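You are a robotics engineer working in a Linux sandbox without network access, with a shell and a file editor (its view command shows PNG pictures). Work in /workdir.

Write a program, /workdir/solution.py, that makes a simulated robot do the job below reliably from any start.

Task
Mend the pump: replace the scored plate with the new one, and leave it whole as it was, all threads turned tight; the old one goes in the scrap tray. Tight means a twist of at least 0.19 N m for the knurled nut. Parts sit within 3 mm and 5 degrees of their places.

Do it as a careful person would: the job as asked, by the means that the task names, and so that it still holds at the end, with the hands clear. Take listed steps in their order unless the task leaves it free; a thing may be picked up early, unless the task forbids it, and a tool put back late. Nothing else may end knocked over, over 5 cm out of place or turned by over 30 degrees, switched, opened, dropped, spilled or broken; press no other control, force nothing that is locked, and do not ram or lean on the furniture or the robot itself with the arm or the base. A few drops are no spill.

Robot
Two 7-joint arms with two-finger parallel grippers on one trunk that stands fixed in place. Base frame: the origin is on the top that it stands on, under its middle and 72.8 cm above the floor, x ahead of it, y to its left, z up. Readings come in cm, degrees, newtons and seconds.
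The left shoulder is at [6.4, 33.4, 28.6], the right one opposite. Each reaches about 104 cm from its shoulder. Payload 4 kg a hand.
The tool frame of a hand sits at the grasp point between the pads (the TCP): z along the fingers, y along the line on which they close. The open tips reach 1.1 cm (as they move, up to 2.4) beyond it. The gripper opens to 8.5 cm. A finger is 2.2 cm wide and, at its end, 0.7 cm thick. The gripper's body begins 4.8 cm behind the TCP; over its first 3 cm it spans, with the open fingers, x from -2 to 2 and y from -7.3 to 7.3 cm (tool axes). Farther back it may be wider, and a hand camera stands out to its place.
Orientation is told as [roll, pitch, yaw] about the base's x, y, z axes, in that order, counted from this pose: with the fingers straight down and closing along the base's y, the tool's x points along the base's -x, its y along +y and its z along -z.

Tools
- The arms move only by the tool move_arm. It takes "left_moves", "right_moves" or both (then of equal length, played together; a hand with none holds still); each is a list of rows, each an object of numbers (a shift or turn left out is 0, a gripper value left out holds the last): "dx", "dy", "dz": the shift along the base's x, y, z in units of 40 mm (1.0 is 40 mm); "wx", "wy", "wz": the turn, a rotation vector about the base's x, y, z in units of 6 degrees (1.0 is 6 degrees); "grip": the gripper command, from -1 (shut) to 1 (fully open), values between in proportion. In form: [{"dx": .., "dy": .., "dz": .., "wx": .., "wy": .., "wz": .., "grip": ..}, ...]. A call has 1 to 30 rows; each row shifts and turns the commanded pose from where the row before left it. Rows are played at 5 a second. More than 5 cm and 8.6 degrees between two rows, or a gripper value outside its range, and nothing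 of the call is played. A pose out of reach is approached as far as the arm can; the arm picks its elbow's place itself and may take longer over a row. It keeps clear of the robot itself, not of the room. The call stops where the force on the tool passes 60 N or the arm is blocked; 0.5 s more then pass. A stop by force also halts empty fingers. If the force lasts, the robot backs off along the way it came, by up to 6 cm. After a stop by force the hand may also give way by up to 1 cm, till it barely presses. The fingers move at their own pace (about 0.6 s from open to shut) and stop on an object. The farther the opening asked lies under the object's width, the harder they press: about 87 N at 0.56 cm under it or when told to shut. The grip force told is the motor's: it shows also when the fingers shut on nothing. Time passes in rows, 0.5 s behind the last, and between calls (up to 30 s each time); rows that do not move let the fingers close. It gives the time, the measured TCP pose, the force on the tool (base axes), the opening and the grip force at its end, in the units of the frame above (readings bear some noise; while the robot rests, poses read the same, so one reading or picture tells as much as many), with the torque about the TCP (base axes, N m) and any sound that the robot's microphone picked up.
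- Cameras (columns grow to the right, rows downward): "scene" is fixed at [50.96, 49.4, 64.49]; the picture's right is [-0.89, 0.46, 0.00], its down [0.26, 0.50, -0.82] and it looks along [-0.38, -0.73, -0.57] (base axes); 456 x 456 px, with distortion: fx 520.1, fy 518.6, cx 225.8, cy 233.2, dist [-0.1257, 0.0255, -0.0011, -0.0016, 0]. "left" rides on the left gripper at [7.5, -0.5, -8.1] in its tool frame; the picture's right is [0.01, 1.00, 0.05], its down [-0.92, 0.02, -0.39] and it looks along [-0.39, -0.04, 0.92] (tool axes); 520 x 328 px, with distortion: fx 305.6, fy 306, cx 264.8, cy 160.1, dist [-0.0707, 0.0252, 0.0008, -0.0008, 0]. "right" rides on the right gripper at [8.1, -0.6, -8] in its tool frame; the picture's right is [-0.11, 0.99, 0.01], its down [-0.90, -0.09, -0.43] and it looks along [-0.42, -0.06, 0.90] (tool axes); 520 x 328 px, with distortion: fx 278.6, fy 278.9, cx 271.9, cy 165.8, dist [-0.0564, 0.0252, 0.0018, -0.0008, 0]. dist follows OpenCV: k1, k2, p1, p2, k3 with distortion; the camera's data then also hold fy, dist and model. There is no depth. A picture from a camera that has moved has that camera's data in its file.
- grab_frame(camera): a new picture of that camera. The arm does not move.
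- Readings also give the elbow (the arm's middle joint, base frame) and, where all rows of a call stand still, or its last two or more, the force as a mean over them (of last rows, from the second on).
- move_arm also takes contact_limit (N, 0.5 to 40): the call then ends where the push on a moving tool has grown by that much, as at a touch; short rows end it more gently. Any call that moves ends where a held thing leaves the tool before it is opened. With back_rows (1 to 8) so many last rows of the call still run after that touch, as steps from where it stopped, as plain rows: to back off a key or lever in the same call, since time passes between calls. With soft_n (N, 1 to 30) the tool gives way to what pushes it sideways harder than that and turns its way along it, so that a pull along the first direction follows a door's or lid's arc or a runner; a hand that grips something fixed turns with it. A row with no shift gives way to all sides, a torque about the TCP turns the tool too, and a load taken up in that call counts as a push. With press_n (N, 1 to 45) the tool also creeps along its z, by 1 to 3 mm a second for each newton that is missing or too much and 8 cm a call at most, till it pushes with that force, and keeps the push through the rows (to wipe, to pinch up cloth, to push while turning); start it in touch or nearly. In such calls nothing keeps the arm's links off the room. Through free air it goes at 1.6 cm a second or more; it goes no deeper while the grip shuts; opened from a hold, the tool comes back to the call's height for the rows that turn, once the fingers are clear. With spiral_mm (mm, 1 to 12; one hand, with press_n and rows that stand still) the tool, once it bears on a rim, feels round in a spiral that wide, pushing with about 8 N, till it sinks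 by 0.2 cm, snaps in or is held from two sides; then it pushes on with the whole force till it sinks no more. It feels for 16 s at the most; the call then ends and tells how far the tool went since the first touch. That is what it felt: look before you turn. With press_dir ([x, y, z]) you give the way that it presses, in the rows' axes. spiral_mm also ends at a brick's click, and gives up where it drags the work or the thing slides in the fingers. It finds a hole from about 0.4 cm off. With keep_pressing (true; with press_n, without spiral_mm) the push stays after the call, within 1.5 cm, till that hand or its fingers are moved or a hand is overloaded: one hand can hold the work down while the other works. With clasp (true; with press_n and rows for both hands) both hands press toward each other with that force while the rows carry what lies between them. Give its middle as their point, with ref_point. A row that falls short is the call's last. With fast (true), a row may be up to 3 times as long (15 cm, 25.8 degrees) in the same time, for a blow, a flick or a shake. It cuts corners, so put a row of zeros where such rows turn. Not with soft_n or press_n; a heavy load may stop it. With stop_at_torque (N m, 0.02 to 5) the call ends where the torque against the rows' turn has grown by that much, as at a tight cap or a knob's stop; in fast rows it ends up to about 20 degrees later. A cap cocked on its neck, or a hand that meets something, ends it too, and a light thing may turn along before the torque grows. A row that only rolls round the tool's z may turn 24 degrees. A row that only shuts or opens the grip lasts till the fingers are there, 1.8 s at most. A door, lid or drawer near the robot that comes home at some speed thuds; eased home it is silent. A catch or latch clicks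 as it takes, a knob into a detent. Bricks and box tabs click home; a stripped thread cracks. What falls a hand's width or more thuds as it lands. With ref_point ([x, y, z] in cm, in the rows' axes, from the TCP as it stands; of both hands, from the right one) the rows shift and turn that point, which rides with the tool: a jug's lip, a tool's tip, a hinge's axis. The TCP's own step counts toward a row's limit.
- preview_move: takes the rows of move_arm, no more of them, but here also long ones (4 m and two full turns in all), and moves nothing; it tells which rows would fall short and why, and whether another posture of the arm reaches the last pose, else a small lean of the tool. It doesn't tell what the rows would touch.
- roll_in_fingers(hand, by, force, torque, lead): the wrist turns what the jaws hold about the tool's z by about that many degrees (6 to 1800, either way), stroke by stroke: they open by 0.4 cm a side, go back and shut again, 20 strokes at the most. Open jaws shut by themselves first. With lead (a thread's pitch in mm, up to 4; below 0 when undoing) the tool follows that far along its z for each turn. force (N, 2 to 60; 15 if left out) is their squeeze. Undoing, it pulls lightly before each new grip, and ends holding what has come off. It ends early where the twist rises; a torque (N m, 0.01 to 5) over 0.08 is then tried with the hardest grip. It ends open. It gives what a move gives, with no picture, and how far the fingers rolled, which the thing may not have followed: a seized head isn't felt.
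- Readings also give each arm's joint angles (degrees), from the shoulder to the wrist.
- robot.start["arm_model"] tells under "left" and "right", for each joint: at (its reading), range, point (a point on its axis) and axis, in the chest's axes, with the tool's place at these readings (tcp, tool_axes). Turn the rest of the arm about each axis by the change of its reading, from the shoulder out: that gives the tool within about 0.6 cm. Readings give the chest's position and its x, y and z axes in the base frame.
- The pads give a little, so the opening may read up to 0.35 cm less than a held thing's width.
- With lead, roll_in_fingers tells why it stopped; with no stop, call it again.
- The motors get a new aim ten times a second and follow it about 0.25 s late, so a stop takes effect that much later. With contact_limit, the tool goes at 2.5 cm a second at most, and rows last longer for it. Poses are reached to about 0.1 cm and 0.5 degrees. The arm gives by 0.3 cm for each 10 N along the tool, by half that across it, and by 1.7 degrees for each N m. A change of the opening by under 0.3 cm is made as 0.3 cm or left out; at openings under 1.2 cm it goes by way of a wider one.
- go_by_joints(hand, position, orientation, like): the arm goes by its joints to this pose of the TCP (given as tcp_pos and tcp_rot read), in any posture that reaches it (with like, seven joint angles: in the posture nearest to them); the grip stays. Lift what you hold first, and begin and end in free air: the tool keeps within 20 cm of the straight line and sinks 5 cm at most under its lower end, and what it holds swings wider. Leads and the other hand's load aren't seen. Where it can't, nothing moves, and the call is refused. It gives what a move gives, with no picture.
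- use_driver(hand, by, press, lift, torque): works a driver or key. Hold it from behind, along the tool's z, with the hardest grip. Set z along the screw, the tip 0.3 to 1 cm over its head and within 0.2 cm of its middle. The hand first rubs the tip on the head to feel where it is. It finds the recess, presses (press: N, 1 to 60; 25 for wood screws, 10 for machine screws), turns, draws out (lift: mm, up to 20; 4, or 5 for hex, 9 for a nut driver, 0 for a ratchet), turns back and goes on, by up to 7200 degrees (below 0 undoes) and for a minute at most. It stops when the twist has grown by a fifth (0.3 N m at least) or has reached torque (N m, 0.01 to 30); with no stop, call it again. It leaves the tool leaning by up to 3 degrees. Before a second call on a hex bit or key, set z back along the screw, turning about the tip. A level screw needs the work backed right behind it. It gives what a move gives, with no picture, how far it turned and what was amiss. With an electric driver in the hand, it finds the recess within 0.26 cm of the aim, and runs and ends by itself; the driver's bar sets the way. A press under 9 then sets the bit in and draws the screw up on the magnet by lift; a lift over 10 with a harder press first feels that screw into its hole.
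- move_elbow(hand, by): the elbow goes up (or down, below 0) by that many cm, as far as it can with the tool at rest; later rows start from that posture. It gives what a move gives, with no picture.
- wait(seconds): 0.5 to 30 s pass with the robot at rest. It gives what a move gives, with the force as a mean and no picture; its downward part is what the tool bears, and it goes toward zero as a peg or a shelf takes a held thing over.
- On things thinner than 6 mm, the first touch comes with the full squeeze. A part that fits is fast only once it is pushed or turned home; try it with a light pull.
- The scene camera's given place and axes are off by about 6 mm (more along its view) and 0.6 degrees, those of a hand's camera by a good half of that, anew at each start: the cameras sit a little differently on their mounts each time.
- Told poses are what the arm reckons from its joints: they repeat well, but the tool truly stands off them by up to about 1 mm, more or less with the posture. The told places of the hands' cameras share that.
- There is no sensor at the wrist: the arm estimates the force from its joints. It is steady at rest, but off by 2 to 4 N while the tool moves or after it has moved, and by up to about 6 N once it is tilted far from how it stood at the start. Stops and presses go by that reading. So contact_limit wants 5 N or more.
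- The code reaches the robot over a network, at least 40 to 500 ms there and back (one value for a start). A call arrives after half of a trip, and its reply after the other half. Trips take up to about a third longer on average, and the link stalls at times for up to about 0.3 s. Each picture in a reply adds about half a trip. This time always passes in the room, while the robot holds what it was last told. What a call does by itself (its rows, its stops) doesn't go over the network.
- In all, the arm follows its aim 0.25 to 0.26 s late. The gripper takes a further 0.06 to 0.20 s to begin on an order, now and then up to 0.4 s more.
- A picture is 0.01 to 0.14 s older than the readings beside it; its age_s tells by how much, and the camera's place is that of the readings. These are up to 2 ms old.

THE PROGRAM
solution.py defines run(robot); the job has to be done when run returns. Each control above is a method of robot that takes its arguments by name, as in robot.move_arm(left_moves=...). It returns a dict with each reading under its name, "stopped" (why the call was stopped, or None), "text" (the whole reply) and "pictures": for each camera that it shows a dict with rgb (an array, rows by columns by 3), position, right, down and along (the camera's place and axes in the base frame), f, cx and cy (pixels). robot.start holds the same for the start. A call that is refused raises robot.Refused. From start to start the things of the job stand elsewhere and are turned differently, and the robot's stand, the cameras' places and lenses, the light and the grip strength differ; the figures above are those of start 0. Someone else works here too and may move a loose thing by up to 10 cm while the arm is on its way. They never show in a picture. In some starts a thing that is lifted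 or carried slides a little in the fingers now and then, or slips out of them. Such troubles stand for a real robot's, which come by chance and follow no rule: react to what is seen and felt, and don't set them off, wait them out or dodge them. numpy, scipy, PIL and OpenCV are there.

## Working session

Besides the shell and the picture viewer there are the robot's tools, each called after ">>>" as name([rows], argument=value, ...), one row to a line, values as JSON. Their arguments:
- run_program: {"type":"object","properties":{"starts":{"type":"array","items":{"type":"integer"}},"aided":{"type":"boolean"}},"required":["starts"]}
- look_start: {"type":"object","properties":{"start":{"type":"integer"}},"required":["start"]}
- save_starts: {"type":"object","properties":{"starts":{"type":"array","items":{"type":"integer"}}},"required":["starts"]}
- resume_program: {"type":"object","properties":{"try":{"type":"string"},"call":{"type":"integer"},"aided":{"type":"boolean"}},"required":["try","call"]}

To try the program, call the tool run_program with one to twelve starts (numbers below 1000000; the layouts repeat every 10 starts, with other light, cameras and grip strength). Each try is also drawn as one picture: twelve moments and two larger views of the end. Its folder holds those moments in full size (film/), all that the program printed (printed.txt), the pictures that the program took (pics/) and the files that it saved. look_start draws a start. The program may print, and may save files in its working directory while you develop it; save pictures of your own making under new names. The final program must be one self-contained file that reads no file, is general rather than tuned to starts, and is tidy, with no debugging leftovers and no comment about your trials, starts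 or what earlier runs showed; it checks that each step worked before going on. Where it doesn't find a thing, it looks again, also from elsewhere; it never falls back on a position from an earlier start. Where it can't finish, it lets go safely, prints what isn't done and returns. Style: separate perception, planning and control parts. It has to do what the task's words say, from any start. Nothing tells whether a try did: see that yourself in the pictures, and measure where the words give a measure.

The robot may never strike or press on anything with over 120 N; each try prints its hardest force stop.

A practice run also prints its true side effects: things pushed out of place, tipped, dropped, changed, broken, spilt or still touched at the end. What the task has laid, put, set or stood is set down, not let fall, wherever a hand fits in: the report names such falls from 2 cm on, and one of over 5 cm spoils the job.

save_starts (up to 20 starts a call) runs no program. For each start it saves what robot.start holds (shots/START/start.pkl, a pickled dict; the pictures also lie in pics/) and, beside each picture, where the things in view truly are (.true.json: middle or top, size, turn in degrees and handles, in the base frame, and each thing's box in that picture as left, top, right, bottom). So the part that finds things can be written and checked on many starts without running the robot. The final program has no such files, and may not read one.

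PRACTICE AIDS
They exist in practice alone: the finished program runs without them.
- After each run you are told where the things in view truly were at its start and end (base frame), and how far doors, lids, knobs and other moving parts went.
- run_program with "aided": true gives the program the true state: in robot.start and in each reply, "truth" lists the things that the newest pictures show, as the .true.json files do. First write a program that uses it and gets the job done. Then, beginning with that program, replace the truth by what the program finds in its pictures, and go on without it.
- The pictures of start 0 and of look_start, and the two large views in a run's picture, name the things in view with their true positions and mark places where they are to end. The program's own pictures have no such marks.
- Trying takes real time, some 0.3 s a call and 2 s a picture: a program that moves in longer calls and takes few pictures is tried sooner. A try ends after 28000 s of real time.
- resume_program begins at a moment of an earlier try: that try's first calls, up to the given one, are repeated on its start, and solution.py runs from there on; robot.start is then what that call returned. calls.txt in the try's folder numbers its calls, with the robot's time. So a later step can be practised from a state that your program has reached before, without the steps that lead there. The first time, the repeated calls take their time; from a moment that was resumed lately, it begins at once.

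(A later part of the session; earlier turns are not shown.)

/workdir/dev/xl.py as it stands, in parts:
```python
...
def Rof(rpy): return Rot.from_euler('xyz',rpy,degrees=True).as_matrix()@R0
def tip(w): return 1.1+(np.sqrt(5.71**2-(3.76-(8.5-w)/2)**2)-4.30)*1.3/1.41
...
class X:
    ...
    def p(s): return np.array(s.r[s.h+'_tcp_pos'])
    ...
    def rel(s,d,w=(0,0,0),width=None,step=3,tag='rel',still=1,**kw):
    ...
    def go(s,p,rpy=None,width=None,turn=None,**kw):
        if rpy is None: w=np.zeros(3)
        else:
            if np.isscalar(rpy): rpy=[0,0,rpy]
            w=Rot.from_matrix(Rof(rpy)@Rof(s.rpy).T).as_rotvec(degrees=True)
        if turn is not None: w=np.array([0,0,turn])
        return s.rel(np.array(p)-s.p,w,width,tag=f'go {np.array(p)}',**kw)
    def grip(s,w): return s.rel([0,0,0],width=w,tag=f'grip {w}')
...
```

```bash
cd /workdir; cat dev/xl.py
```

```text
import numpy as np, os, time, pickle, sys, json
from scipy.spatial.transform import Rotation as Rot
np.set_printoptions(precision=2,suppress=True)
R0=np.diag([-1.,1,-1])
def Rof(rpy): return Rot.from_euler('xyz',rpy,degrees=True).as_matrix()@R0
def tip(w): return 1.1+(np.sqrt(5.71**2-(3.76-(8.5-w)/2)**2)-4.30)*1.3/1.41
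KNOWN=('tcp_pos','tcp_rot','ft_force','moment','grip_width','gripper_force','joint angles','elbow')
class X:
    def __init__(s,robot,h):
        s.robot=robot; s.h=h; s.r=robot.start; s.truth={}; s.log=[]
        if h+'_tcp_pos' not in s.r: s.r=robot.wait(seconds=0.5)
        s.upd(robot.start)
    def upd(s,r):
        n=0
        for t in r.get('truth',[]) or []:
            k=t['name']
            if k=='knurled nut': k+=str(n); n+=1
            if 'centre' in t: s.truth[k]=t
    def show(s,tag,r):
        h=s.h; s.r=r
        extra={k:v for k,v in r.items() if not k.endswith(KNOWN) and k not in('text','truth','pictures','time','stopped','chest position','chest axes') and 'joints allow' not in k}
        print(f"{r['time']:.1f}",tag,r[h+'_tcp_pos'],r[h+'_tcp_rot'],'F',r[h+'_ft_force'],'M',r[h+'_moment'],'w',r[h+'_grip_width'],r[h+'_gripper_force'],(r['stopped'] or '')[:90],{k:v for k,v in extra.items() if 'mean force' not in k and not k.startswith('stopped')} or '')
        return r
    @property
    def p(s): return np.array(s.r[s.h+'_tcp_pos'])
    @property
    def rpy(s): return np.array(s.r[s.h+'_tcp_rot'])
    @property
    def q(s): return np.array(s.r[s.h+'_joint angles'])
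    def rel(s,d,w=(0,0,0),width=None,step=3,tag='rel',still=1,**kw):
        d=np.array(d,float); w=np.array(w,float)
        n=int(max(1,np.ceil(np.linalg.norm(d)/step),np.ceil(np.linalg.norm(w)/8)))
        row=dict(dx=d[0]/n/4,dy=d[1]/n/4,dz=d[2]/n/4,wx=w[0]/n/6,wy=w[1]/n/6,wz=w[2]/n/6)
        if width is not None: row['grip']=width/4.25-1
        rows=[row]*n+[dict(dx=0)]*still
        while rows:
            r=s.robot.move_arm(**{s.h+'_moves':rows[:30]},**kw); rows=rows[30:]
            if r['stopped']: break
        return s.show(tag,r)
    def go(s,p,rpy=None,width=None,turn=None,**kw):
        if rpy is None: w=np.zeros(3)
        else:
            if np.isscalar(rpy): rpy=[0,0,rpy]
            w=Rot.from_matrix(Rof(rpy)@Rof(s.rpy).T).as_rotvec(degrees=True)
        if turn is not None: w=np.array([0,0,turn])
        return s.rel(np.array(p)-s.p,w,width,tag=f'go {np.array(p)}',**kw)
    def grip(s,w): return s.rel([0,0,0],width=w,tag=f'grip {w}')
    def call(s,name,**kw): return s.show(name+str(kw),getattr(s.robot,name)(**kw))
    def shot(s,c=None,names=()):
        r=s.robot.grab_frame(camera=c or s.h); s.upd(r)
        f=sorted(x for x in os.listdir('pics') if x.endswith('png'))[-1]
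        json.dump(r.get('truth'),open('pics/'+f[:-4]+'.true.json','w'))
        print('shot',f,[(t['name'],t['centre'],t['yaw'],t['tilt']) for t in r.get('truth',[]) if t['name'] in names])
        return r
    def roll(s,deg,dz=0,step=22,**kw):
        n=int(np.ceil(abs(deg)/step))
        rows=[dict(wz=deg/n/6,dz=dz/n/4)]*n+[dict(dx=0)]
        return s.show(f'roll {deg}',s.robot.move_arm(**{s.h+'_moves':rows},**kw))
```

```bash
cd /workdir && cat dev/mont.py; ls runs/006_start0/pics | grep png | tr '\n' ' '; echo; for r in 003 004 005 007; do ls runs/${r}_start0/pics | grep png | tr '\n' ' '; echo; done; ls runs/008_start6/pics | tr '\n' ' '; echo; ls runs/009_start60/pics | grep png| tr '\n' ' '; cat runs/008_start6/solution.py; cat runs/006_start0/pics/237_left.true.json; cat runs/006_start0/pics/237_left.json
```

```text
#!/usr/bin/env python3
"""mont.py out cols scale files..."""
import sys,cv2,numpy as np,os
out=sys.argv[1]; cols=int(sys.argv[2]); sc=float(sys.argv[3]); fs=sys.argv[4:]
ims=[]
for f in fs:
    im=cv2.imread(f); im=cv2.resize(im,None,fx=sc,fy=sc,interpolation=cv2.INTER_CUBIC if sc>1 else cv2.INTER_AREA)
    p=f.split('/'); cv2.putText(im,(p[-3][-8:]+' ' if len(p)>2 else '')+p[-1][:-4],(3,14),0,0.5,(0,255,255),1); ims.append(im)
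H=max(i.shape[0] for i in ims); W=max(i.shape[1] for i in ims)
rows=(len(ims)+cols-1)//cols; M=np.zeros((rows*H,cols*W,3),np.uint8)
for k,im in enumerate(ims):
    r,c=divmod(k,cols); M[r*H:r*H+im.shape[0],c*W:c*W+im.shape[1]]=im
cv2.imwrite(out,M)
155_left.png 157_left.png 162_left.png 164_left.png 166_left.png 170_left.png 172_left.png 219_left.png 222_left.png 228_left.png 230_left.png 232_left.png 235_left.png 237_left.png 239_left.png 241_left.png 245_left.png 247_left.png 252_left.png 254_left.png 256_left.png 259_left.png 261_left.png 264_left.png 266_left.png 269_left.png 271_left.png 276_left.png 278_left.png 281_left.png 285_left.png 287_left.png 289_left.png 291_left.png 294_left.png 296_left.png 302_left.png 304_left.png 306_left.png 309_left.png 311_left.png 313_left.png 315_left.png 318_left.png 321_left.png 327_left.png 329_left.png 331_left.png 334_left.png 336_left.png 338_left.png 340_left.png 343_left.png 344_scene.png 
000_left.png 000_right.png 000_scene.png 002_left.png 004_left.png 007_left.png 009_left.png 014_left.png 016_left.png 018_left.png 019_scene.png 
000_left.png 000_right.png 000_scene.png 032_left.png 034_left.png 037_left.png 039_left.png 044_left.png 050_left.png 053_left.png 056_left.png 059_left.png 062_left.png 
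068_left.png 076_left.png 085_left.png 093_left.png 101_left.png 109_left.png 117_left.png 125_left.png 133_left.png 141_left.png 149_left.png 151_left.png 
348_left.png 353_left.png 358_left.png 363_left.png 369_left.png 374_left.png 379_left.png 384_left.png 394_left.png 398_left.png 403_left.png 408_left.png 413_left.png 418_left.png 424_left.png 433_left.png 437_left.png 442_left.png 448_left.png 453_left.png 457_left.png 
000_left.json 000_left.png 000_right.json 000_right.png 000_scene.json 000_scene.png 002_left.json 002_left.png 002_left.true.json 003_right.json 003_right.png 003_right.true.json 006_left.json 006_left.png 006_left.true.json 007_right.json 007_right.png 007_right.true.json 009_left.json 009_left.png 009_left.true.json 010_right.json 010_right.png 010_right.true.json 013_left.json 013_left.png 013_left.true.json 014_right.json 014_right.png 014_right.true.json 016_scene.json 016_scene.png 016_scene.true.json 018_scene.json 018_scene.png 018_scene.true.json 
000_left.png 000_right.png 000_scene.png 002_left.png 003_scene.png 005_left.png 008_left.png 013_left.png 016_left.png 019_left.png 021_left.png 026_left.png 029_left.png 034_left.png 036_left.png 039_left.png 041_left.png 046_left.png 049_left.png 054_left.png 056_left.png 059_left.png 061_left.png 066_left.png 069_left.png 074_left.png 079_left.png 082_left.png 084_left.png 087_left.png 091_left.png 095_left.png 100_left.png 102_left.png 104_left.png 107_left.png 111_left.png 115_left.png 119_left.png 122_left.png 124_left.png 126_left.png 131_left.png 134_left.png 139_left.png 141_left.png 143_left.png 145_left.png 150_left.png 152_left.png 153_scene.png import sys; sys.path.insert(0,'/workdir/dev')
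from xl import *
import re
B={'left':np.array([6,33.]),'right':np.array([6,-33.])}
wrap=lambda a:(a+180)%360-180
def fk(m,chest,q):
    T=np.eye(4)
    for a,p,ax,v in zip(m['at'],m['point'],m['axis'],q):
        R=Rot.from_rotvec(np.array(ax)*(v-a),degrees=True).as_matrix(); S=np.eye(4); S[:3,:3]=R; S[:3,3]=p-R@p; T=T@S
    return T[:3,:3]@m['tcp']+T[:3,3]+chest, T[:3,:3]@np.array(m['tool_axes']).T
def run(robot):
    t0=time.time()
    x=X(robot,'left'); r=robot.start
    mv={}; tw={}
    for h in B:
        p=np.array(r[h+'_tcp_pos']); v=p[:2]-B[h]; az=np.degrees(np.arctan2(v[1],v[0])); rr=np.linalg.norm(v)
        g=np.r_[B[h]+v/rr*min(rr,42),42]; t=wrap(180-az); tw[h]=np.sign(t); d=g-p
        mv[h+'_moves']=[dict(dx=d[0]/24,dy=d[1]/24,dz=d[2]/24,wz=(135*tw[h]-t)/36)]*6+[dict(dx=0)]
    x.show('up',robot.move_arm(**mv))
    for k in range(4):
        x.shot('left'); x.shot('right')
        if k<3: x.show('turn',robot.move_arm(**{h+'_moves':[dict(wz=-tw[h]*3)]*5+[dict(dx=0)] for h in B}))
    x.show('turn',robot.move_arm(**{h+'_moves':[dict(wz=tw[h]*3.75)]*6+[dict(dx=0)] for h in B}))
    x.shot('scene')
    pump=np.array(x.truth['pump cover']['centre'])
    idle=min(B,key=lambda h:np.linalg.norm(pump[:2]-B[h])); work='left' if idle=='right' else 'right'
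    m=robot.start['arm_model'][idle]; q=np.array(x.r[idle+'_joint angles']); print(idle,q,m['axis'][0],x.r[work+'_joint angles'])
    like=[q[0],-8,0,40,0,60,0]
    p,R=fk(m,robot.start['chest position'],like)
    x.h=idle
    try:
        x.call('go_by_joints',hand=idle,position=p.round(2).tolist(),orientation=Rot.from_matrix(R@R0).as_euler('xyz',degrees=True).round(2).tolist(),like=like); print(x.q)
    except robot.Refused as e: print('refused',e)
    x.shot('scene')
    x.h=work
    print('real',time.time()-t0)
    if abs(pump[1]+22.9)>0.3: return
    # positioning test
    x.go([30,-5,20],120)
    rng=np.random.default_rng(0); aim=np.array([30,-5,20.])
    for k in range(6):
        d=np.array([30,-5,18])+rng.uniform(-4,4,3)-aim; aim+=d
        x.rel(d,tag=f'aim {aim}'); goal=aim.copy()
        for j in range(3):
            e=goal-x.p; aim+=e; x.rel(e,still=0,tag=f'   err {e}')
        print('   final',goal-x.p)
    # self-collision envelope
    def probe(p0,p1,yaw):
        d0=np.array([25,0,p0[2]])-x.p; d1=np.array(p0)-[25,0,p0[2]]; d=(np.array(p1)-p0); n=27
        w=(yaw-x.rpy[2])
        rows=[dict(dx=d0[0]/4,dy=d0[1]/4,dz=d0[2]/4,wz=w/6),dict(dx=d1[0]/4,dy=d1[1]/4)]+[dict(dx=d[0]/4/n,dy=d[1]/4/n)]*n
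        t=robot.preview_move(left_moves=rows)['text']
        k=re.search(r'\(row (\d+): ([^;]*);',t)
        print('probe',p0,p1,'heading',wrap(yaw+180),(np.array(p0)+d*(int(k[1])-2)/n,k[1],k[2]) if k else t)
    for z in (3,12,25):
        for yaw in (0,45,90,135,180,225):
            probe([20,-33,z],[9.2,-33,z],yaw) if yaw else probe([26,-33,z],[15.2,-33,z],yaw)
            probe([20,0,z],[3.8,0,z],yaw)
    for z in (3,12,25):
        for yaw in (0,90,180):
            probe([6,-14,z],[6,-30.2,z],yaw)
            probe([16,-14,z],[-5.6,-14,z],yaw)
    print('real',time.time()-t0)
[{"name": "new plate", "centre": [12.1, 4.6, 1.0], "size": [14.7, 4.9, 0.7], "yaw": 94.0, "tilt": 0, "foot_top_z": [0.7, 1.4]}, {"name": "gear case", "centre": [20.1, -22.9, 4.2], "size": [14.7, 5.2, 1.6], "yaw": 94.0, "tilt": 0, "foot_top_z": [3.4, 5.0]}, {"name": "drive gear", "centre": [20.2, -24.3, 6.3], "size": [3.5, 3.4, 5.8], "yaw": 94.0, "tilt": 0, "foot_top_z": [3.4, 9.2]}, {"name": "idler gear", "centre": [20.0, -21.4, 5.1], "size": [3.5, 3.4, 3.3], "yaw": 112.0, "tilt": 0, "foot_top_z": [3.4, 6.7]}, {"name": "seal plate", "centre": [20.1, -22.9, 5.3], "size": [14.7, 5.5, 0.6], "yaw": 94.0, "tilt": 0, "foot_top_z": [5.0, 5.6]}, {"name": "pump cover", "centre": [20.1, -22.9, 6.2], "size": [14.7, 5.8, 1.2], "yaw": 94.0, "tilt": 0, "foot_top_z": [5.6, 6.8]}, {"name": "shaft coupling", "centre": [28.0, -8.1, 0.8], "size": [2.6, 2.6, 3.3], "yaw": 94.0, "tilt": 0, "foot_top_z": [-0.8, 2.4]}, {"name": "knurled nut", "centre": [28.0, -2.0, -0.1], "size": [2.8, 2.8, 1.6], "yaw": 35.0, "tilt": 0, "foot_top_z": [-0.8, 0.7]}, {"name": "scored plate", "centre": [20.1, -22.9, 3.1], "size": [14.7, 4.9, 0.7], "yaw": 94.0, "tilt": 0, "foot_top_z": [2.7, 3.4]}, {"name": "pump base", "centre": [20.1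, -22.9, 3.7], "size": [18.9, 9.9, 9.0], "yaw": 94.0, "tilt": 0, "foot_top_z": [-0.8, 8.2]}, {"name": "plate rest", "centre": [10.6, 7.6, -0.1], "size": [10.4, 5.6, 1.5], "yaw": 117.0, "tilt": 0, "foot_top_z": [-0.9, 0.7]}, {"name": "pump leaflet", "centre": [-17.8, -22.9, 12.5], "size": [42.4, 19.4, 26.8], "yaw": 88.0, "tilt": 0, "foot_top_z": [-0.8, 25.9]}, {"name": "scrap tray", "centre": [3.7, -57.5, 0.8], "size": [20.0, 12.3, 3.3], "yaw": 59.0, "tilt": 0, "foot_top_z": [-0.8, 2.5]}]{"position": [21.1, -30.33, 21.07], "right": [-0.9959, -0.0758, -0.0503], "down": [-0.0895, 0.9147, 0.394], "along": [0.0162, 0.397, -0.9177], "f": 305.6, "cx": 264.8, "cy": 160.1, "fy": 306.0, "dist": [-0.0707, 0.0252, 0.0008, -0.0008, 0], "model": "radial", "age_s": 0.051}
```

View /workdir/dev/a.png

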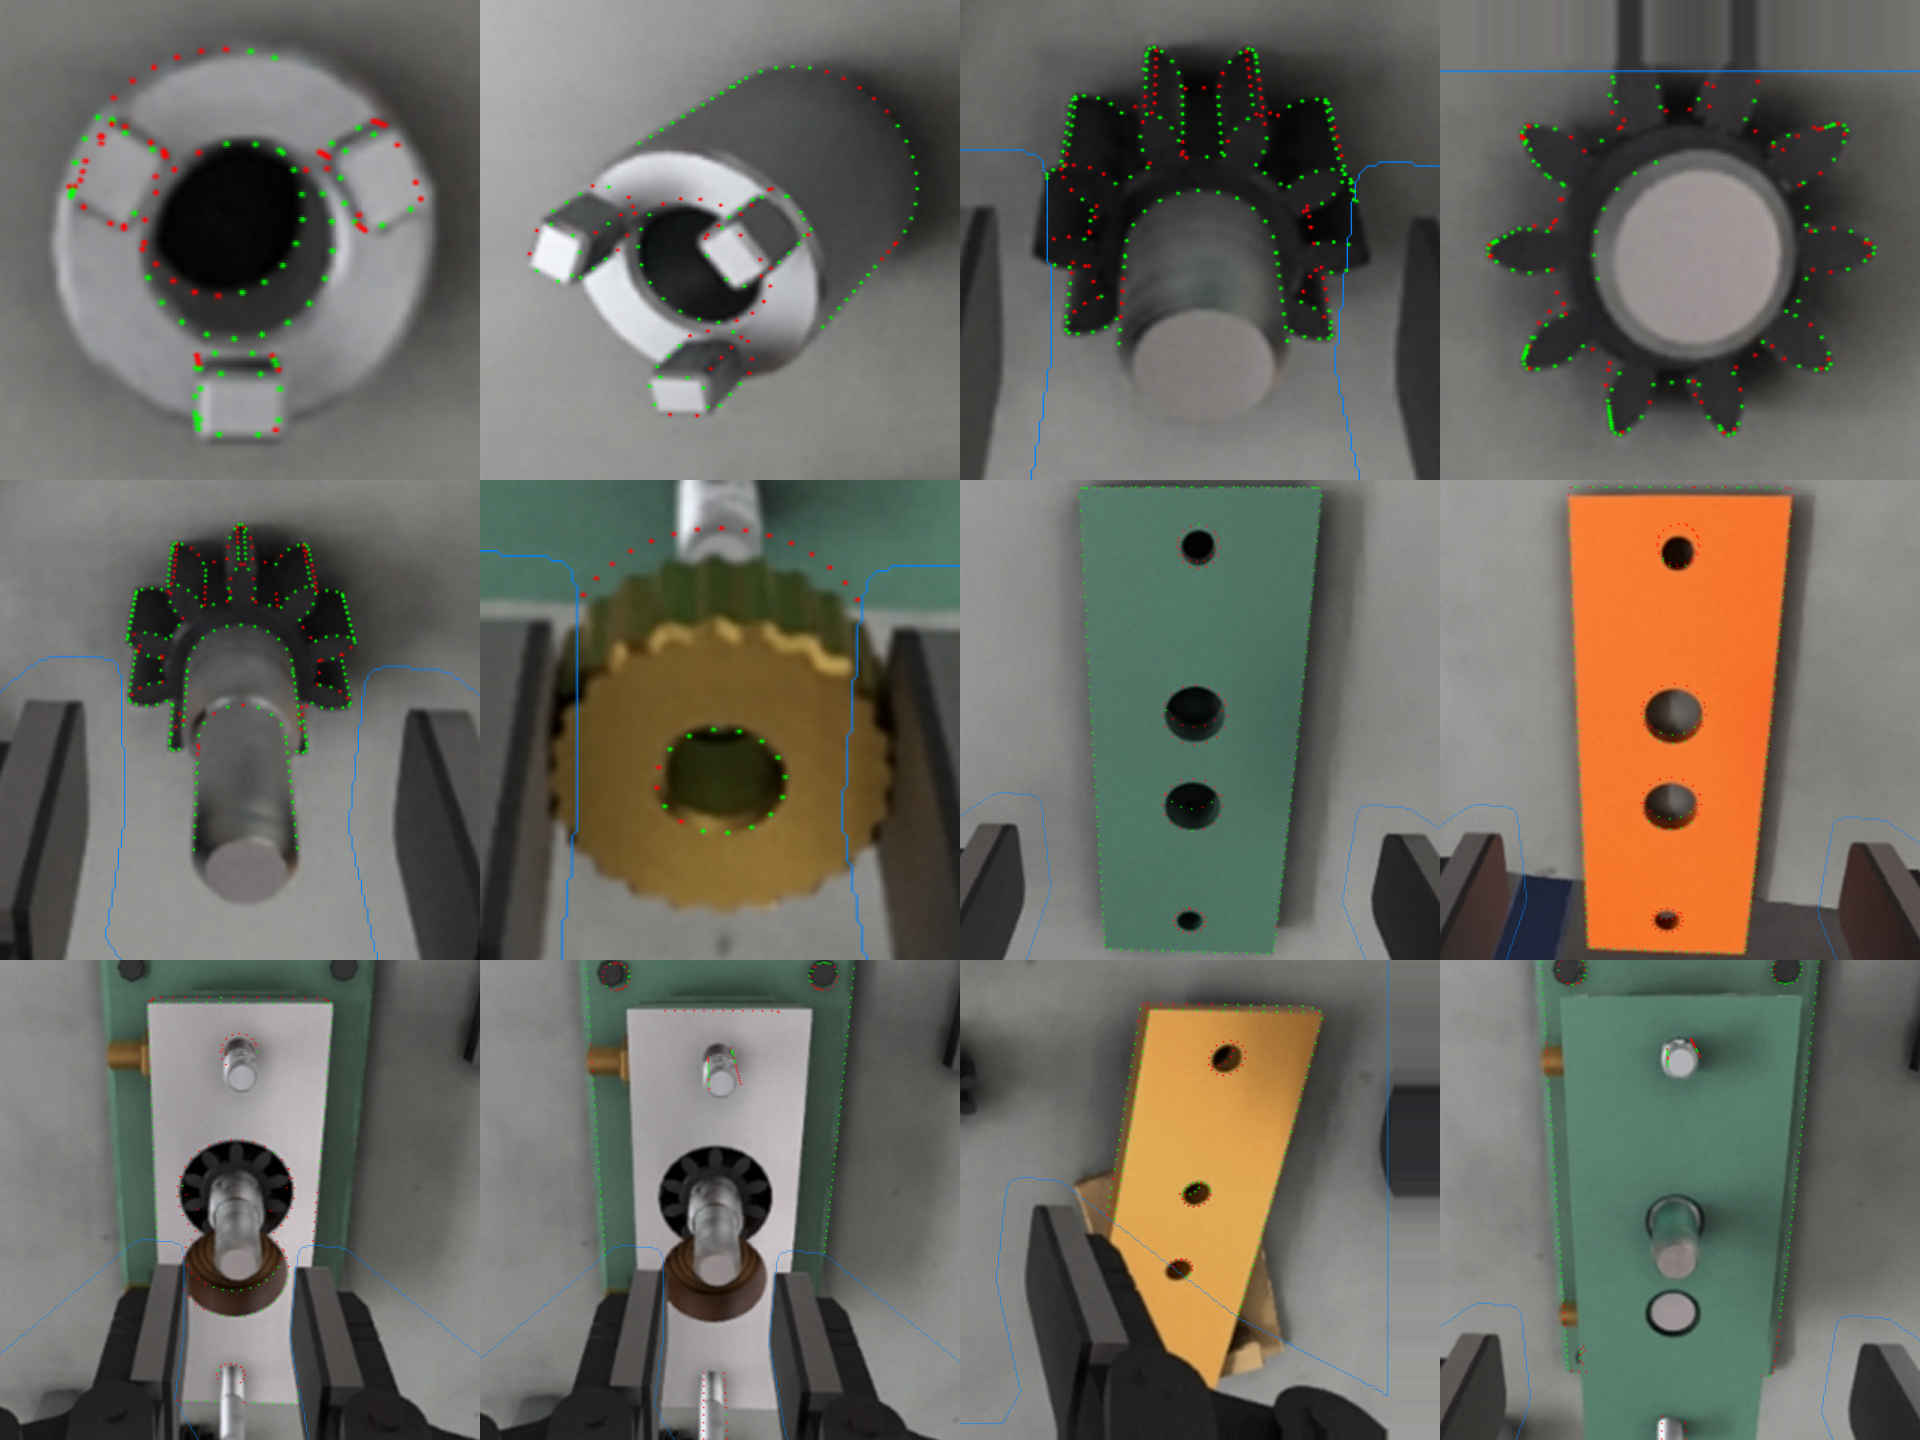

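View /workdir/start0/pics/000_scene.png

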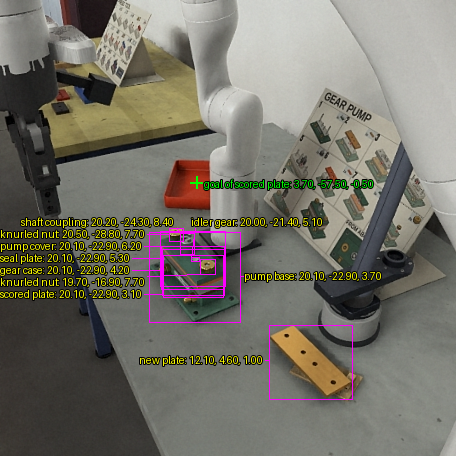

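```bash
cd /workdir && cat runs/006_start0/solution.py; tail -8 runs/006_start0/calls.txt | cut -c1-200; cat runs/006_start0/pics/344_scene.true.json; python3 - <<'E'
import pickle
st=pickle.load(open('shots/0/start.pkl','rb'))
print({k:v for k,v in st.items() if k not in('pictures','text')})
E
```

```text
import sys; sys.path.insert(0,'/workdir/dev')
from xl import *
TZ=-0.82
def run(robot):
    x=X(robot,'left')
    def park(xy,drop,w,name,zc=14):
        x.go([*x.p[:2],zc],94); x.shot(); x.go([*xy,zc],94); x.go([*xy,TZ+drop+0.6],94); x.rel([0,0,-1.5],contact_limit=6,step=0.15); x.grip(w); x.shot(names=[name]); x.rel([0,0,5]); x.shot()
        x.go([xy[0]-0.3,xy[1]+5,12],94); x.shot(); x.go([*x.p[:2],14],94)
    x.roll(-90); x.shot()
    park([28,-2],3.1,4.5,'knurled nut')
    x.go([20.5,-28.8,14],94); x.shot(); x.go([20.5,-28.8,9.6],94,width=3.8); x.shot(); x.roll(-135)
    for k in range(16):
        x.grip(2.45 if k else 0)
        if k==0:
            for i in range(6): x.roll(5,step=5)
            x.grip(2.45); x.roll(240,dz=0.09)
        else: x.roll(270,dz=0.094)
        if k>=7:
            z=x.p[2]; x.rel([0,0,0.3],still=1); 
            if x.p[2]-z>0.15: break
            x.rel([0,0,-0.3])
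        x.grip(3.8); x.roll(-270); print(x.q)
    x.rel([0,0,2],step=0.5); x.shot(names=['knurled nut']); x.roll(-135)
    park([28,4],x.p[2]-10.0,4.5,'knurled nut')
    C=np.array([20.1,-22.85])
    def take(xy,ztip,w,name,clear=1.6):
        x.go([xy[0]-0.3,xy[1]+5,14],94,width=w+clear); x.shot()
        x.go([*xy,13],94); x.shot()
        x.go([*xy,ztip+tip(w)],94); x.shot(); x.grip(w-0.3); z=x.p[2]; x.shot()
        x.rel([0,0,1],step=0.3); x.go([*x.p[:2],11.2],94,step=0.7); x.shot(names=[name])
        return z
    z=take(C,5.85,5.8,'pump cover'); park([27,18],z-5.6,7.5,'pump cover')
    z=take(C,5.08,5.5,'seal plate'); park([30,36],z-5.0,7.2,'seal plate')
    x.go([28,5,14],94)
    z=take([20.0,-21.4],5.3,1.3,'idler gear',1.0); park([21,-6],z-3.4,4,'idler gear',15)
    z=take([20.2,-24.3],7.0,1.3,'drive gear',1.0); x.rel([0,0,2]); park([21,1],z-3.4,4,'drive gear',16)
    z=take(C,3.7,5.2,'gear case'); x.shot('scene')
    print(x.truth)
295 491.4 s move_arm
296 491.6 s grab_frame
297 492.9 s move_arm
298 493.1 s grab_frame
299 494.9 s move_arm
300 497.2 s move_arm
301 497.4 s grab_frame
302 497.7 s grab_frame
[{"name": "new plate", "centre": [12.1, 4.6, 1.0], "size": [14.7, 4.9, 0.7], "yaw": 94.0, "tilt": 0, "foot_top_z": [0.7, 1.4]}, {"name": "gear case", "centre": [20.1, -22.9, 9.7], "size": [14.7, 5.2, 1.6], "yaw": 94.0, "tilt": 1, "foot_top_z": [8.8, 10.6]}, {"name": "drive gear", "centre": [21.1, 0.9, 2.0], "size": [3.5, 3.4, 5.8], "yaw": 94.0, "tilt": 0, "foot_top_z": [-0.8, 4.9]}, {"name": "idler gear", "centre": [21.0, -6.1, 0.8], "size": [3.5, 3.4, 3.3], "yaw": 112.0, "tilt": 0, "foot_top_z": [-0.8, 2.4]}, {"name": "pump cover", "centre": [27.0, 18.0, -0.3], "size": [14.7, 5.8, 1.2], "yaw": 94.0, "tilt": 0, "foot_top_z": [-0.8, 0.3]}, {"name": "shaft coupling",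 "centre": [28.0, -8.1, 0.8], "size": [2.6, 2.6, 3.3], "yaw": 94.0, "tilt": 0, "foot_top_z": [-0.8, 2.4]}, {"name": "knurled nut", "centre": [28.0, 4.0, -0.1], "size": [2.8, 2.8, 1.6], "yaw": -54.0, "tilt": 0, "foot_top_z": [-0.8, 0.7]}, {"name": "knurled nut", "centre": [28.0, -2.0, -0.1], "size": [2.8, 2.8, 1.6], "yaw": 35.0, "tilt": 0, "foot_top_z": [-0.8, 0.7]}, {"name": "scored plate", "centre": [20.1, -22.9, 3.1], "size": [14.7, 4.9, 0.7], "yaw": 94.0, "tilt": 0, "foot_top_z": [2.7, 3.4]}, {"name": "pump base", "centre": [20.1, -22.9, 3.7], "size": [18.9, 9.9, 9.0], "yaw": 94.0, "tilt": 0, "foot_top_z": [-0.8, 8.2]}, {"name": "plate rest", "centre": [10.6, 7.6, -0.1], "size": [10.4, 5.6, 1.5], "yaw": 117.0, "tilt": 0, "foot_top_z": [-0.9, 0.7]}, {"name": "pump leaflet", "centre": [-17.8, -22.9, 12.5], "size": [42.4, 19.4, 26.8], "yaw": 88.0, "tilt": 0, "foot_top_z": [-0.8, 25.9]}, {"name": "scrap tray", "centre": [3.7, -57.5, 0.8], "size": [20.0, 12.3, 3.3], "yaw": 59.0, "tilt": 0, "foot_top_z": [-0.8, 2.5]}]{'stopped': None, 'time': 0.0, 'left_tcp_pos': [45.67, -4.88, 36.62], 'left_tcp_rot': [0.0, 0.1, 0.0], 'left_ft_force': [0.2, -0.1, 0.0], 'left_moment': [0.01, 0.03, 0.0], 'left_grip_width': 8.52, 'left_gripper_force': 0.0, 'left_joint angles': [45.4, 34.2, 4.4, 48.1, -2.6, 97.8, 137.9], 'left_elbow': [23.01, 16.5, 63.31], 'right_tcp_pos': [40.99, -47.85, 30.02], 'right_tcp_rot': [0.0, -0.1, 0.0], 'right_ft_force': [-0.1, -0.1, 0.3], 'right_moment': [0.05, -0.04, 0.0], 'right_grip_width': 8.52, 'right_gripper_force': 0.0, 'right_joint angles': [17.3, 13.4, 50.9, 97.0, -10.8, 74.6, -144.2], 'right_elbow': [16.0, -30.71, 69.4], 'chest position': [0.0, 0.0, 28.59], 'chest axes': [[1.0, 0.0, 0.0], [0.0, 1.0, 0.0], [0.0, 0.0, 1.0]], 'arm_model': {'left': {'at': [45.38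, 34.22, 4.4, 48.09, -2.55, 97.84, 137.88], 'range': [[-175.0, 175.0], [-126.0, 126.0], [-175.0, 175.0], [2.0, 145.0], [-175.0, 175.0], [-117.0, 117.0], [-175.0, 175.0]], 'point': [[6.0, 33.0, -12.83], [6.38, 33.38, 0.0], [15.15, 25.4, 17.4], [23.03, 16.51, 34.77], [37.94, 2.19, 37.55], [45.72, -4.86, 38.98], [45.68, -4.87, 22.24]], 'axis': [[0.0, 0.0, -1.0], [0.7118, 0.7023, 0.0], [0.395, -0.4003, 0.8269], [0.6652, 0.7454, 0.0431], [0.7354, -0.6641, 0.1349], [0.6703, 0.7421, -0.001], [-0.0017, 0.0002, -1.0]], 'slides': [False, False, False, False, False, False, False], 'tcp': [45.65, -4.86, 8.03], 'tool_axes': [[-1.0, -0.0005, 0.0017], [-0.0005, 1.0, 0.0002], [-0.0017, 0.0002, -1.0]]}, 'right': {'at': [17.26, 13.41, 50.94, 97.04, -10.84, 74.65, -144.23], 'range': [[-175.0, 175.0], [-126.0, 126.0], [-175.0, 175.0], [2.0, 145.0], [-175.0, 175.0], [-117.0, 117.0], [-175.0, 175.0]], 'point': [[6.0, -33.0, -12.83], [6.16, -33.51, 0.0], [11.01, -32.67, 20.47], [16.01, -30.7, 40.82], [32.66, -41.93, 35.2], [40.96, -47.89, 32.4], [40.99, -47.86, 15.65]], 'axis': [[0.0, 0.0, 1.0], [-0.2967, 0.955, 0.0], [-0.2215, -0.0688, -0.9727], [0.5344, 0.8258, -0.1801], [-0.7824, 0.5639, 0.2642], [0.585, 0.8111, 0.0014], [-0.0013, -0.0008, 1.0]], 'slides': [False, False, False, False, False, False, False], 'tcp': [41.0, -47.85, 1.45], 'tool_axes': [[-1.0, 0.0006, -0.0013], [0.0006, 1.0, 0.0008], [0.0013, 0.0008, -1.0]]}}}
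```

```bash
cd /workdir && cat > solution.py <<'E'
import sys; sys.path.insert(0,'/workdir/dev')
from xl import *
TZ=-0.82
def run(robot):
    sys.stdout=open('log.txt','w',buffering=1)
    x=X(robot,'left')
    def shot():
        x.shot(); f=sorted(a for a in os.listdir('pics') if a.endswith('png'))[-1]
        json.dump(dict(p=list(x.p),rpy=list(x.rpy),w=x.r['left_grip_width']),open('pics/'+f[:-4]+'.tool','w'))
    def park(xy,drop,w,zc=14):
        x.go([*x.p[:2],zc],94); x.go([*xy,zc],94); x.go([*xy,TZ+drop+0.6],94); x.rel([0,0,-1.5],contact_limit=8,step=0.15); x.grip(w); shot(); x.rel([0,0,5],width=8.5); shot(); x.go([*x.p[:2],14],94)
    def around(xy,z,yaws=(94,30,-30,60,150,210,140),leans=True):
        x.go([*x.p[:2],max(z,14)]); x.go([*xy,max(z,14)],94)
        for k,yaw in enumerate(yaws):
            lean=(0,-20,0,20,-25,0,15)[k] if leans else 0
            R=Rof([0,lean,yaw]); p=np.array([*xy,z-9])-R[:,2]*9-R[:,0]*(k%2)*2
            x.go(p,[0,lean,yaw],width=8.5); shot()
        x.go([*xy,max(z,14)],94)
    park([30.5,-21],0.3+tip(5.2),7.2)
    C=[20.1,-22.85]
    around(C,17)
    x.go([*C,13],94,width=6.5); x.go([*C,2.85+tip(4.9)],94); shot(); x.grip(4.55); z=x.p[2]; shot()
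    x.rel([0,0,1],step=0.3); x.go([*x.p[:2],11.5],94,step=0.7); shot()
    park([9,-13],z-2.7,6.8)
    around(C,17); around(C,14,leans=False)
    for xy,z in (([9,-13],10),([12.1,4.6],12),([30.5,-21],11),([28,-8],10),([21,-3],10),([28,1],9),([27,18],11)):
        around(xy,z,yaws=(94,40,0,70,150,210) if xy[1]<10 else (94,50,20,100,170,230))
    around([30,36],10,yaws=(94,150,210,270,200,140),leans=False)
E
```

```text
(no output)
```

>>> resume_program(try="runs/006_start0", call=302, aided=true)

```text
start 0: the program ran to its end; ended at 791 s after 197 calls; force stops 0; side effects: none; picture: runs/014_start0/film.png
truly, at the start (base frame, cm): new plate middle [12.1, 4.6, 1.0], turned 94.0 degrees; gear case middle [20.1, -22.9, 4.2], turned 94.0 degrees; idler gear middle [20.0, -21.4, 5.1], turned 112.0 degrees; seal plate middle [20.1, -22.9, 5.3], turned 94.0 degrees; pump cover middle [20.1, -22.9, 6.2], turned 94.0 degrees; shaft coupling middle [20.2, -24.3, 8.4], turned 94.0 degrees; knurled nut middle [20.5, -28.8, 7.7], turned 158.0 degrees; knurled nut middle [19.7, -16.9, 7.7], turned -59.0 degrees; scored plate middle [20.1, -22.9, 3.1], turned 94.0 degrees; scrap tray top [3.7, -57.5, -0.5], turned 59.0 degrees; pump base middle [20.1, -22.9, 3.7], turned 94.0 degrees
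truly, at the end (base frame, cm): new plate middle [12.1, 4.6, 1.0], turned 94.0 degrees; gear case middle [30.5, -21.1, -0.1], turned 94.0 degrees; drive gear middle [21.1, 0.9, 2.0], turned 94.0 degrees; idler gear middle [21.0, -6.1, 0.8], turned 112.0 degrees; seal plate middle [30.0, 35.9, -0.5], turned 94.0 degrees; pump cover middle [27.0, 18.0, -0.3], turned 94.0 degrees; shaft coupling middle [28.0, -8.1, 0.8], turned 94.0 degrees; knurled nut middle [28.0, 4.0, -0.1], turned -54.0 degrees; knurled nut middle [28.0, -2.0, -0.1], turned 35.0 degrees; scored plate middle [9.0, -13.1, -0.5], turned 94.0 degrees; scrap tray top [3.7, -57.5, -0.5], turned 59.0 degrees; plate rest middle [10.6, 7.6, -0.1], turned 117.0 degrees; pump base middle [20.1, -22.9, 3.7], turned 94.0 degrees
```

```bash
cd /workdir && ls runs/014_start0/pics/*.png | wc -l; grep -c "out of reach" runs/014_start0/log.txt; python3 dev/mont.py dev/a.png 3 1.25 $(ls runs/014_start0/pics/*.png | sed -n '4p;5p;7p;10p;15,21p;24p')
```

```text
77
5
```

View /workdir/dev/a.png

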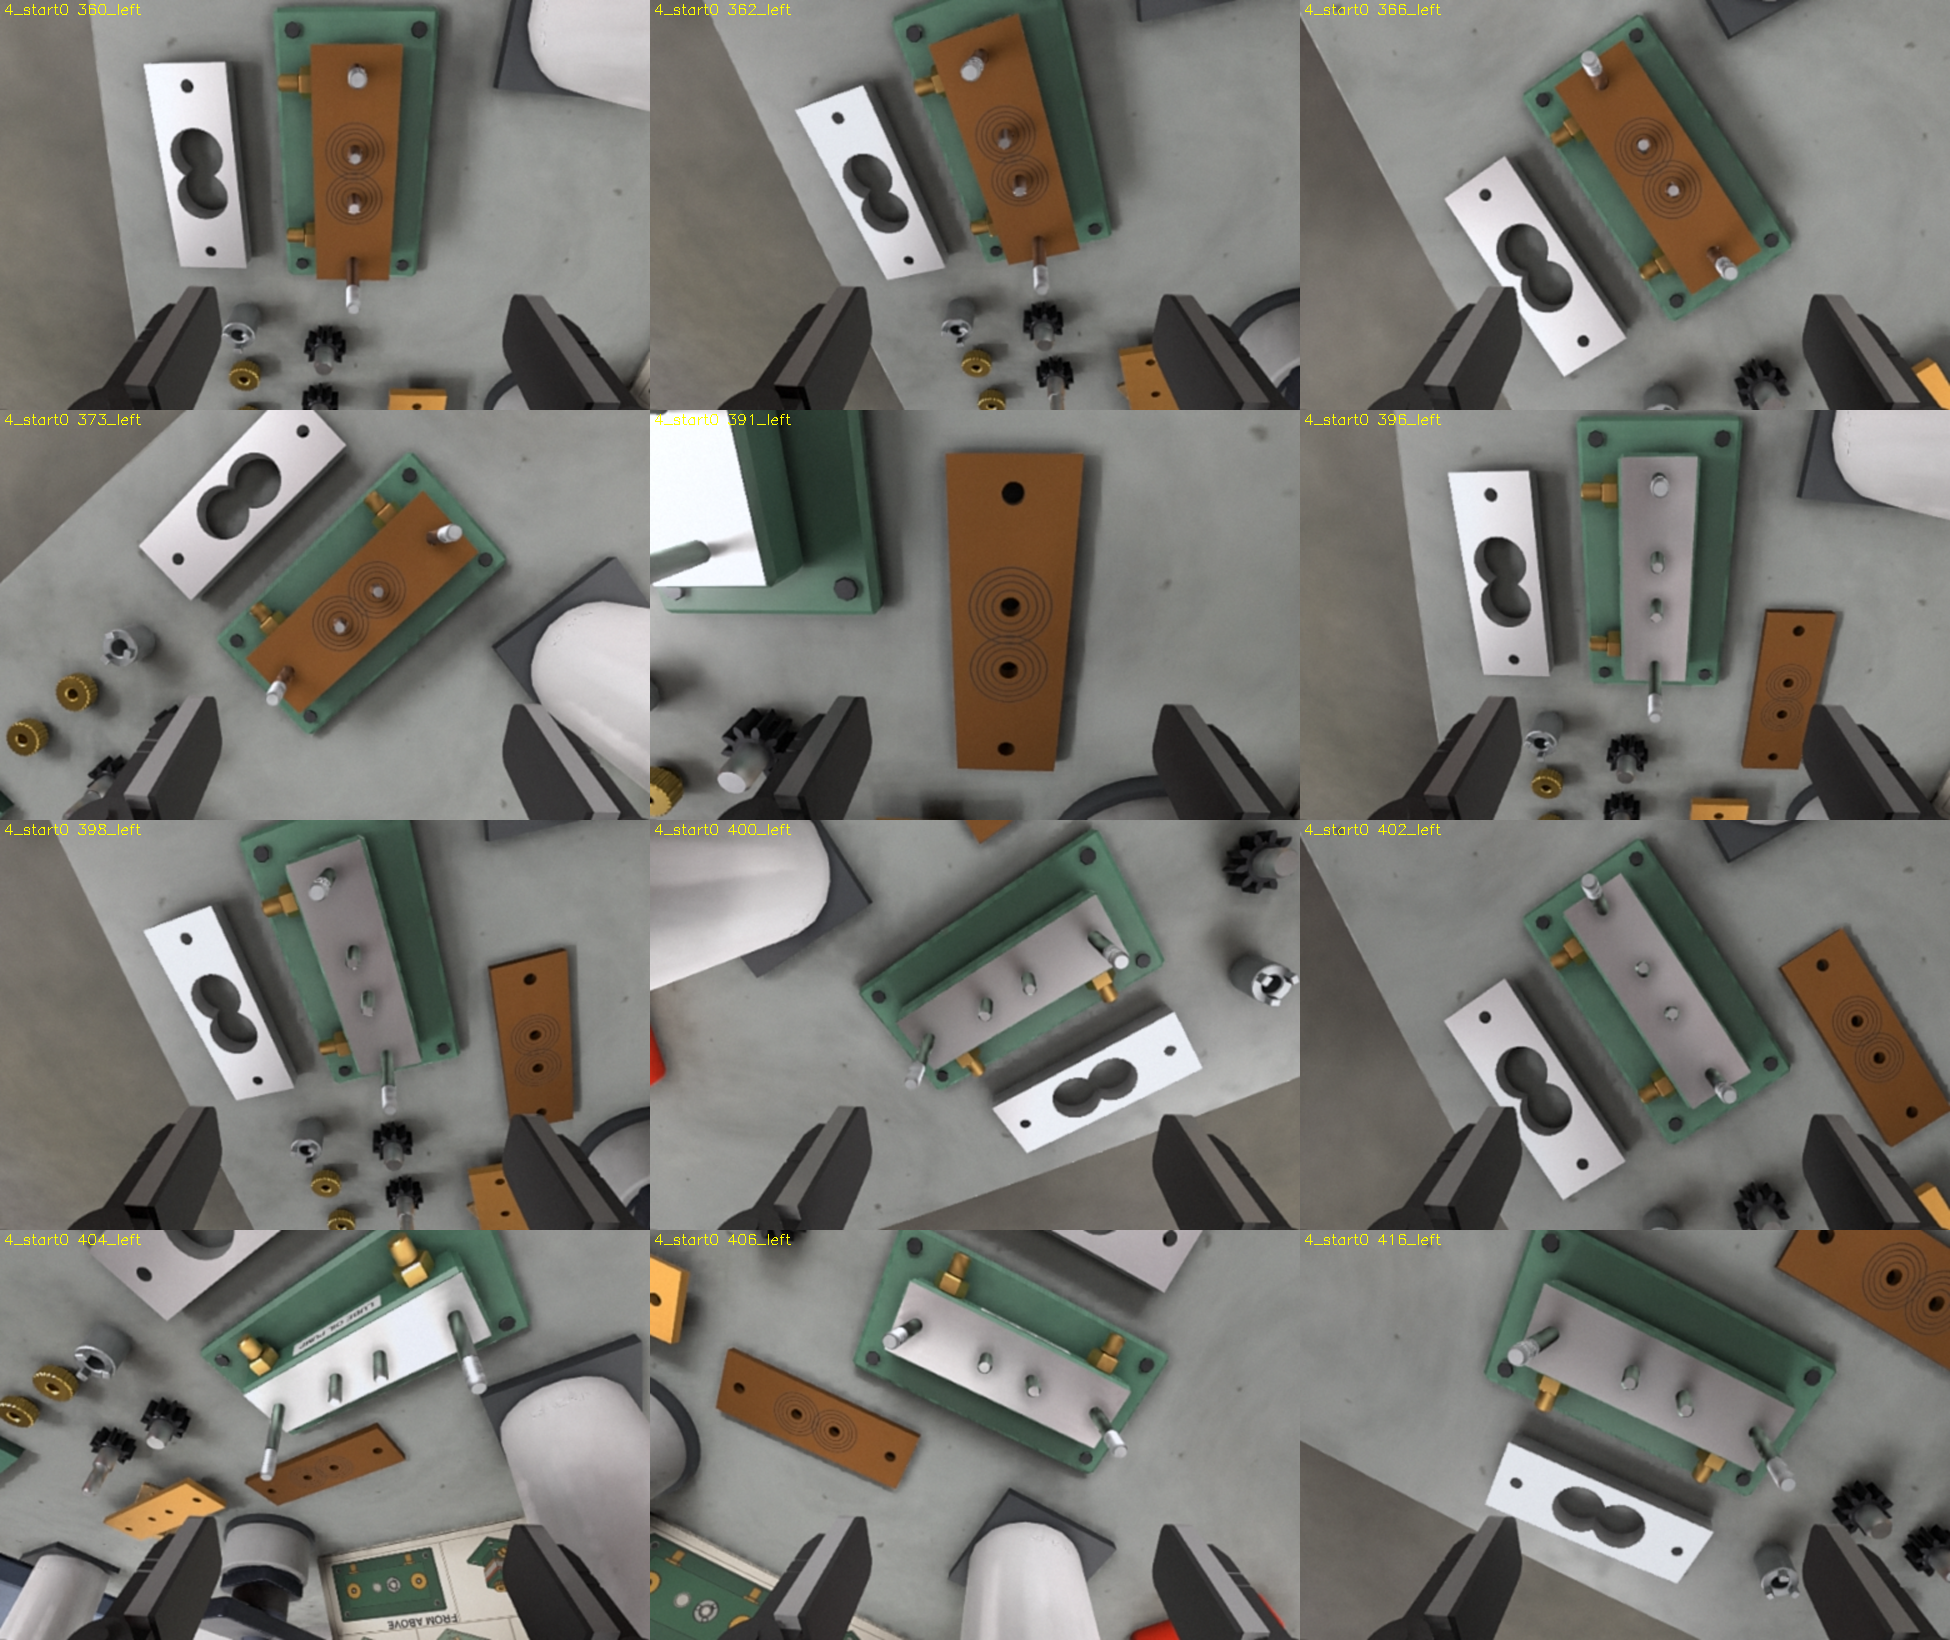

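```bash
cd /workdir && python3 - <<'E'
import cv2,numpy as np
def c(n,x0,y0,w,h,s):
    im=cv2.imread(f'runs/014_start0/pics/{n}_left.png')[y0:y0+h,x0:x0+w]; return cv2.resize(im,None,fx=s,fy=s,interpolation=cv2.INTER_CUBIC)
import glob
fs=[f.split('/')[-1][:3] for f in sorted(glob.glob('runs/014_start0/pics/*.png'))]; print(fs)
A=np.vstack([np.hstack([c(416,130,0,320,230,3),c(404,130,0,320,230,3)]),np.hstack([c(fs[24],100,0,320,230,3),c(391,0,0,320,230,3)])]); cv2.imwrite('dev/a.png',A)
E
```

```text
['347', '353', '355', '360', '362', '364', '366', '369', '371', '373', '377', '379', '382', '388', '391', '396', '398', '400', '402', '404', '406', '408', '414', '416', '418', '420', '422', '424', '426', '431', '433', '436', '438', '440', '442', '447', '449', '451', '453', '455', '458', '463', '465', '467', '469', '471', '473', '478', '481', '483', '485', '487', '489', '494', '496', '498', '500', '502', '504', '510', '512', '514', '516', '518', '520', '525', '527', '529', '531', '534', '536', '541', '543', '545', '547', '549', '551']
```

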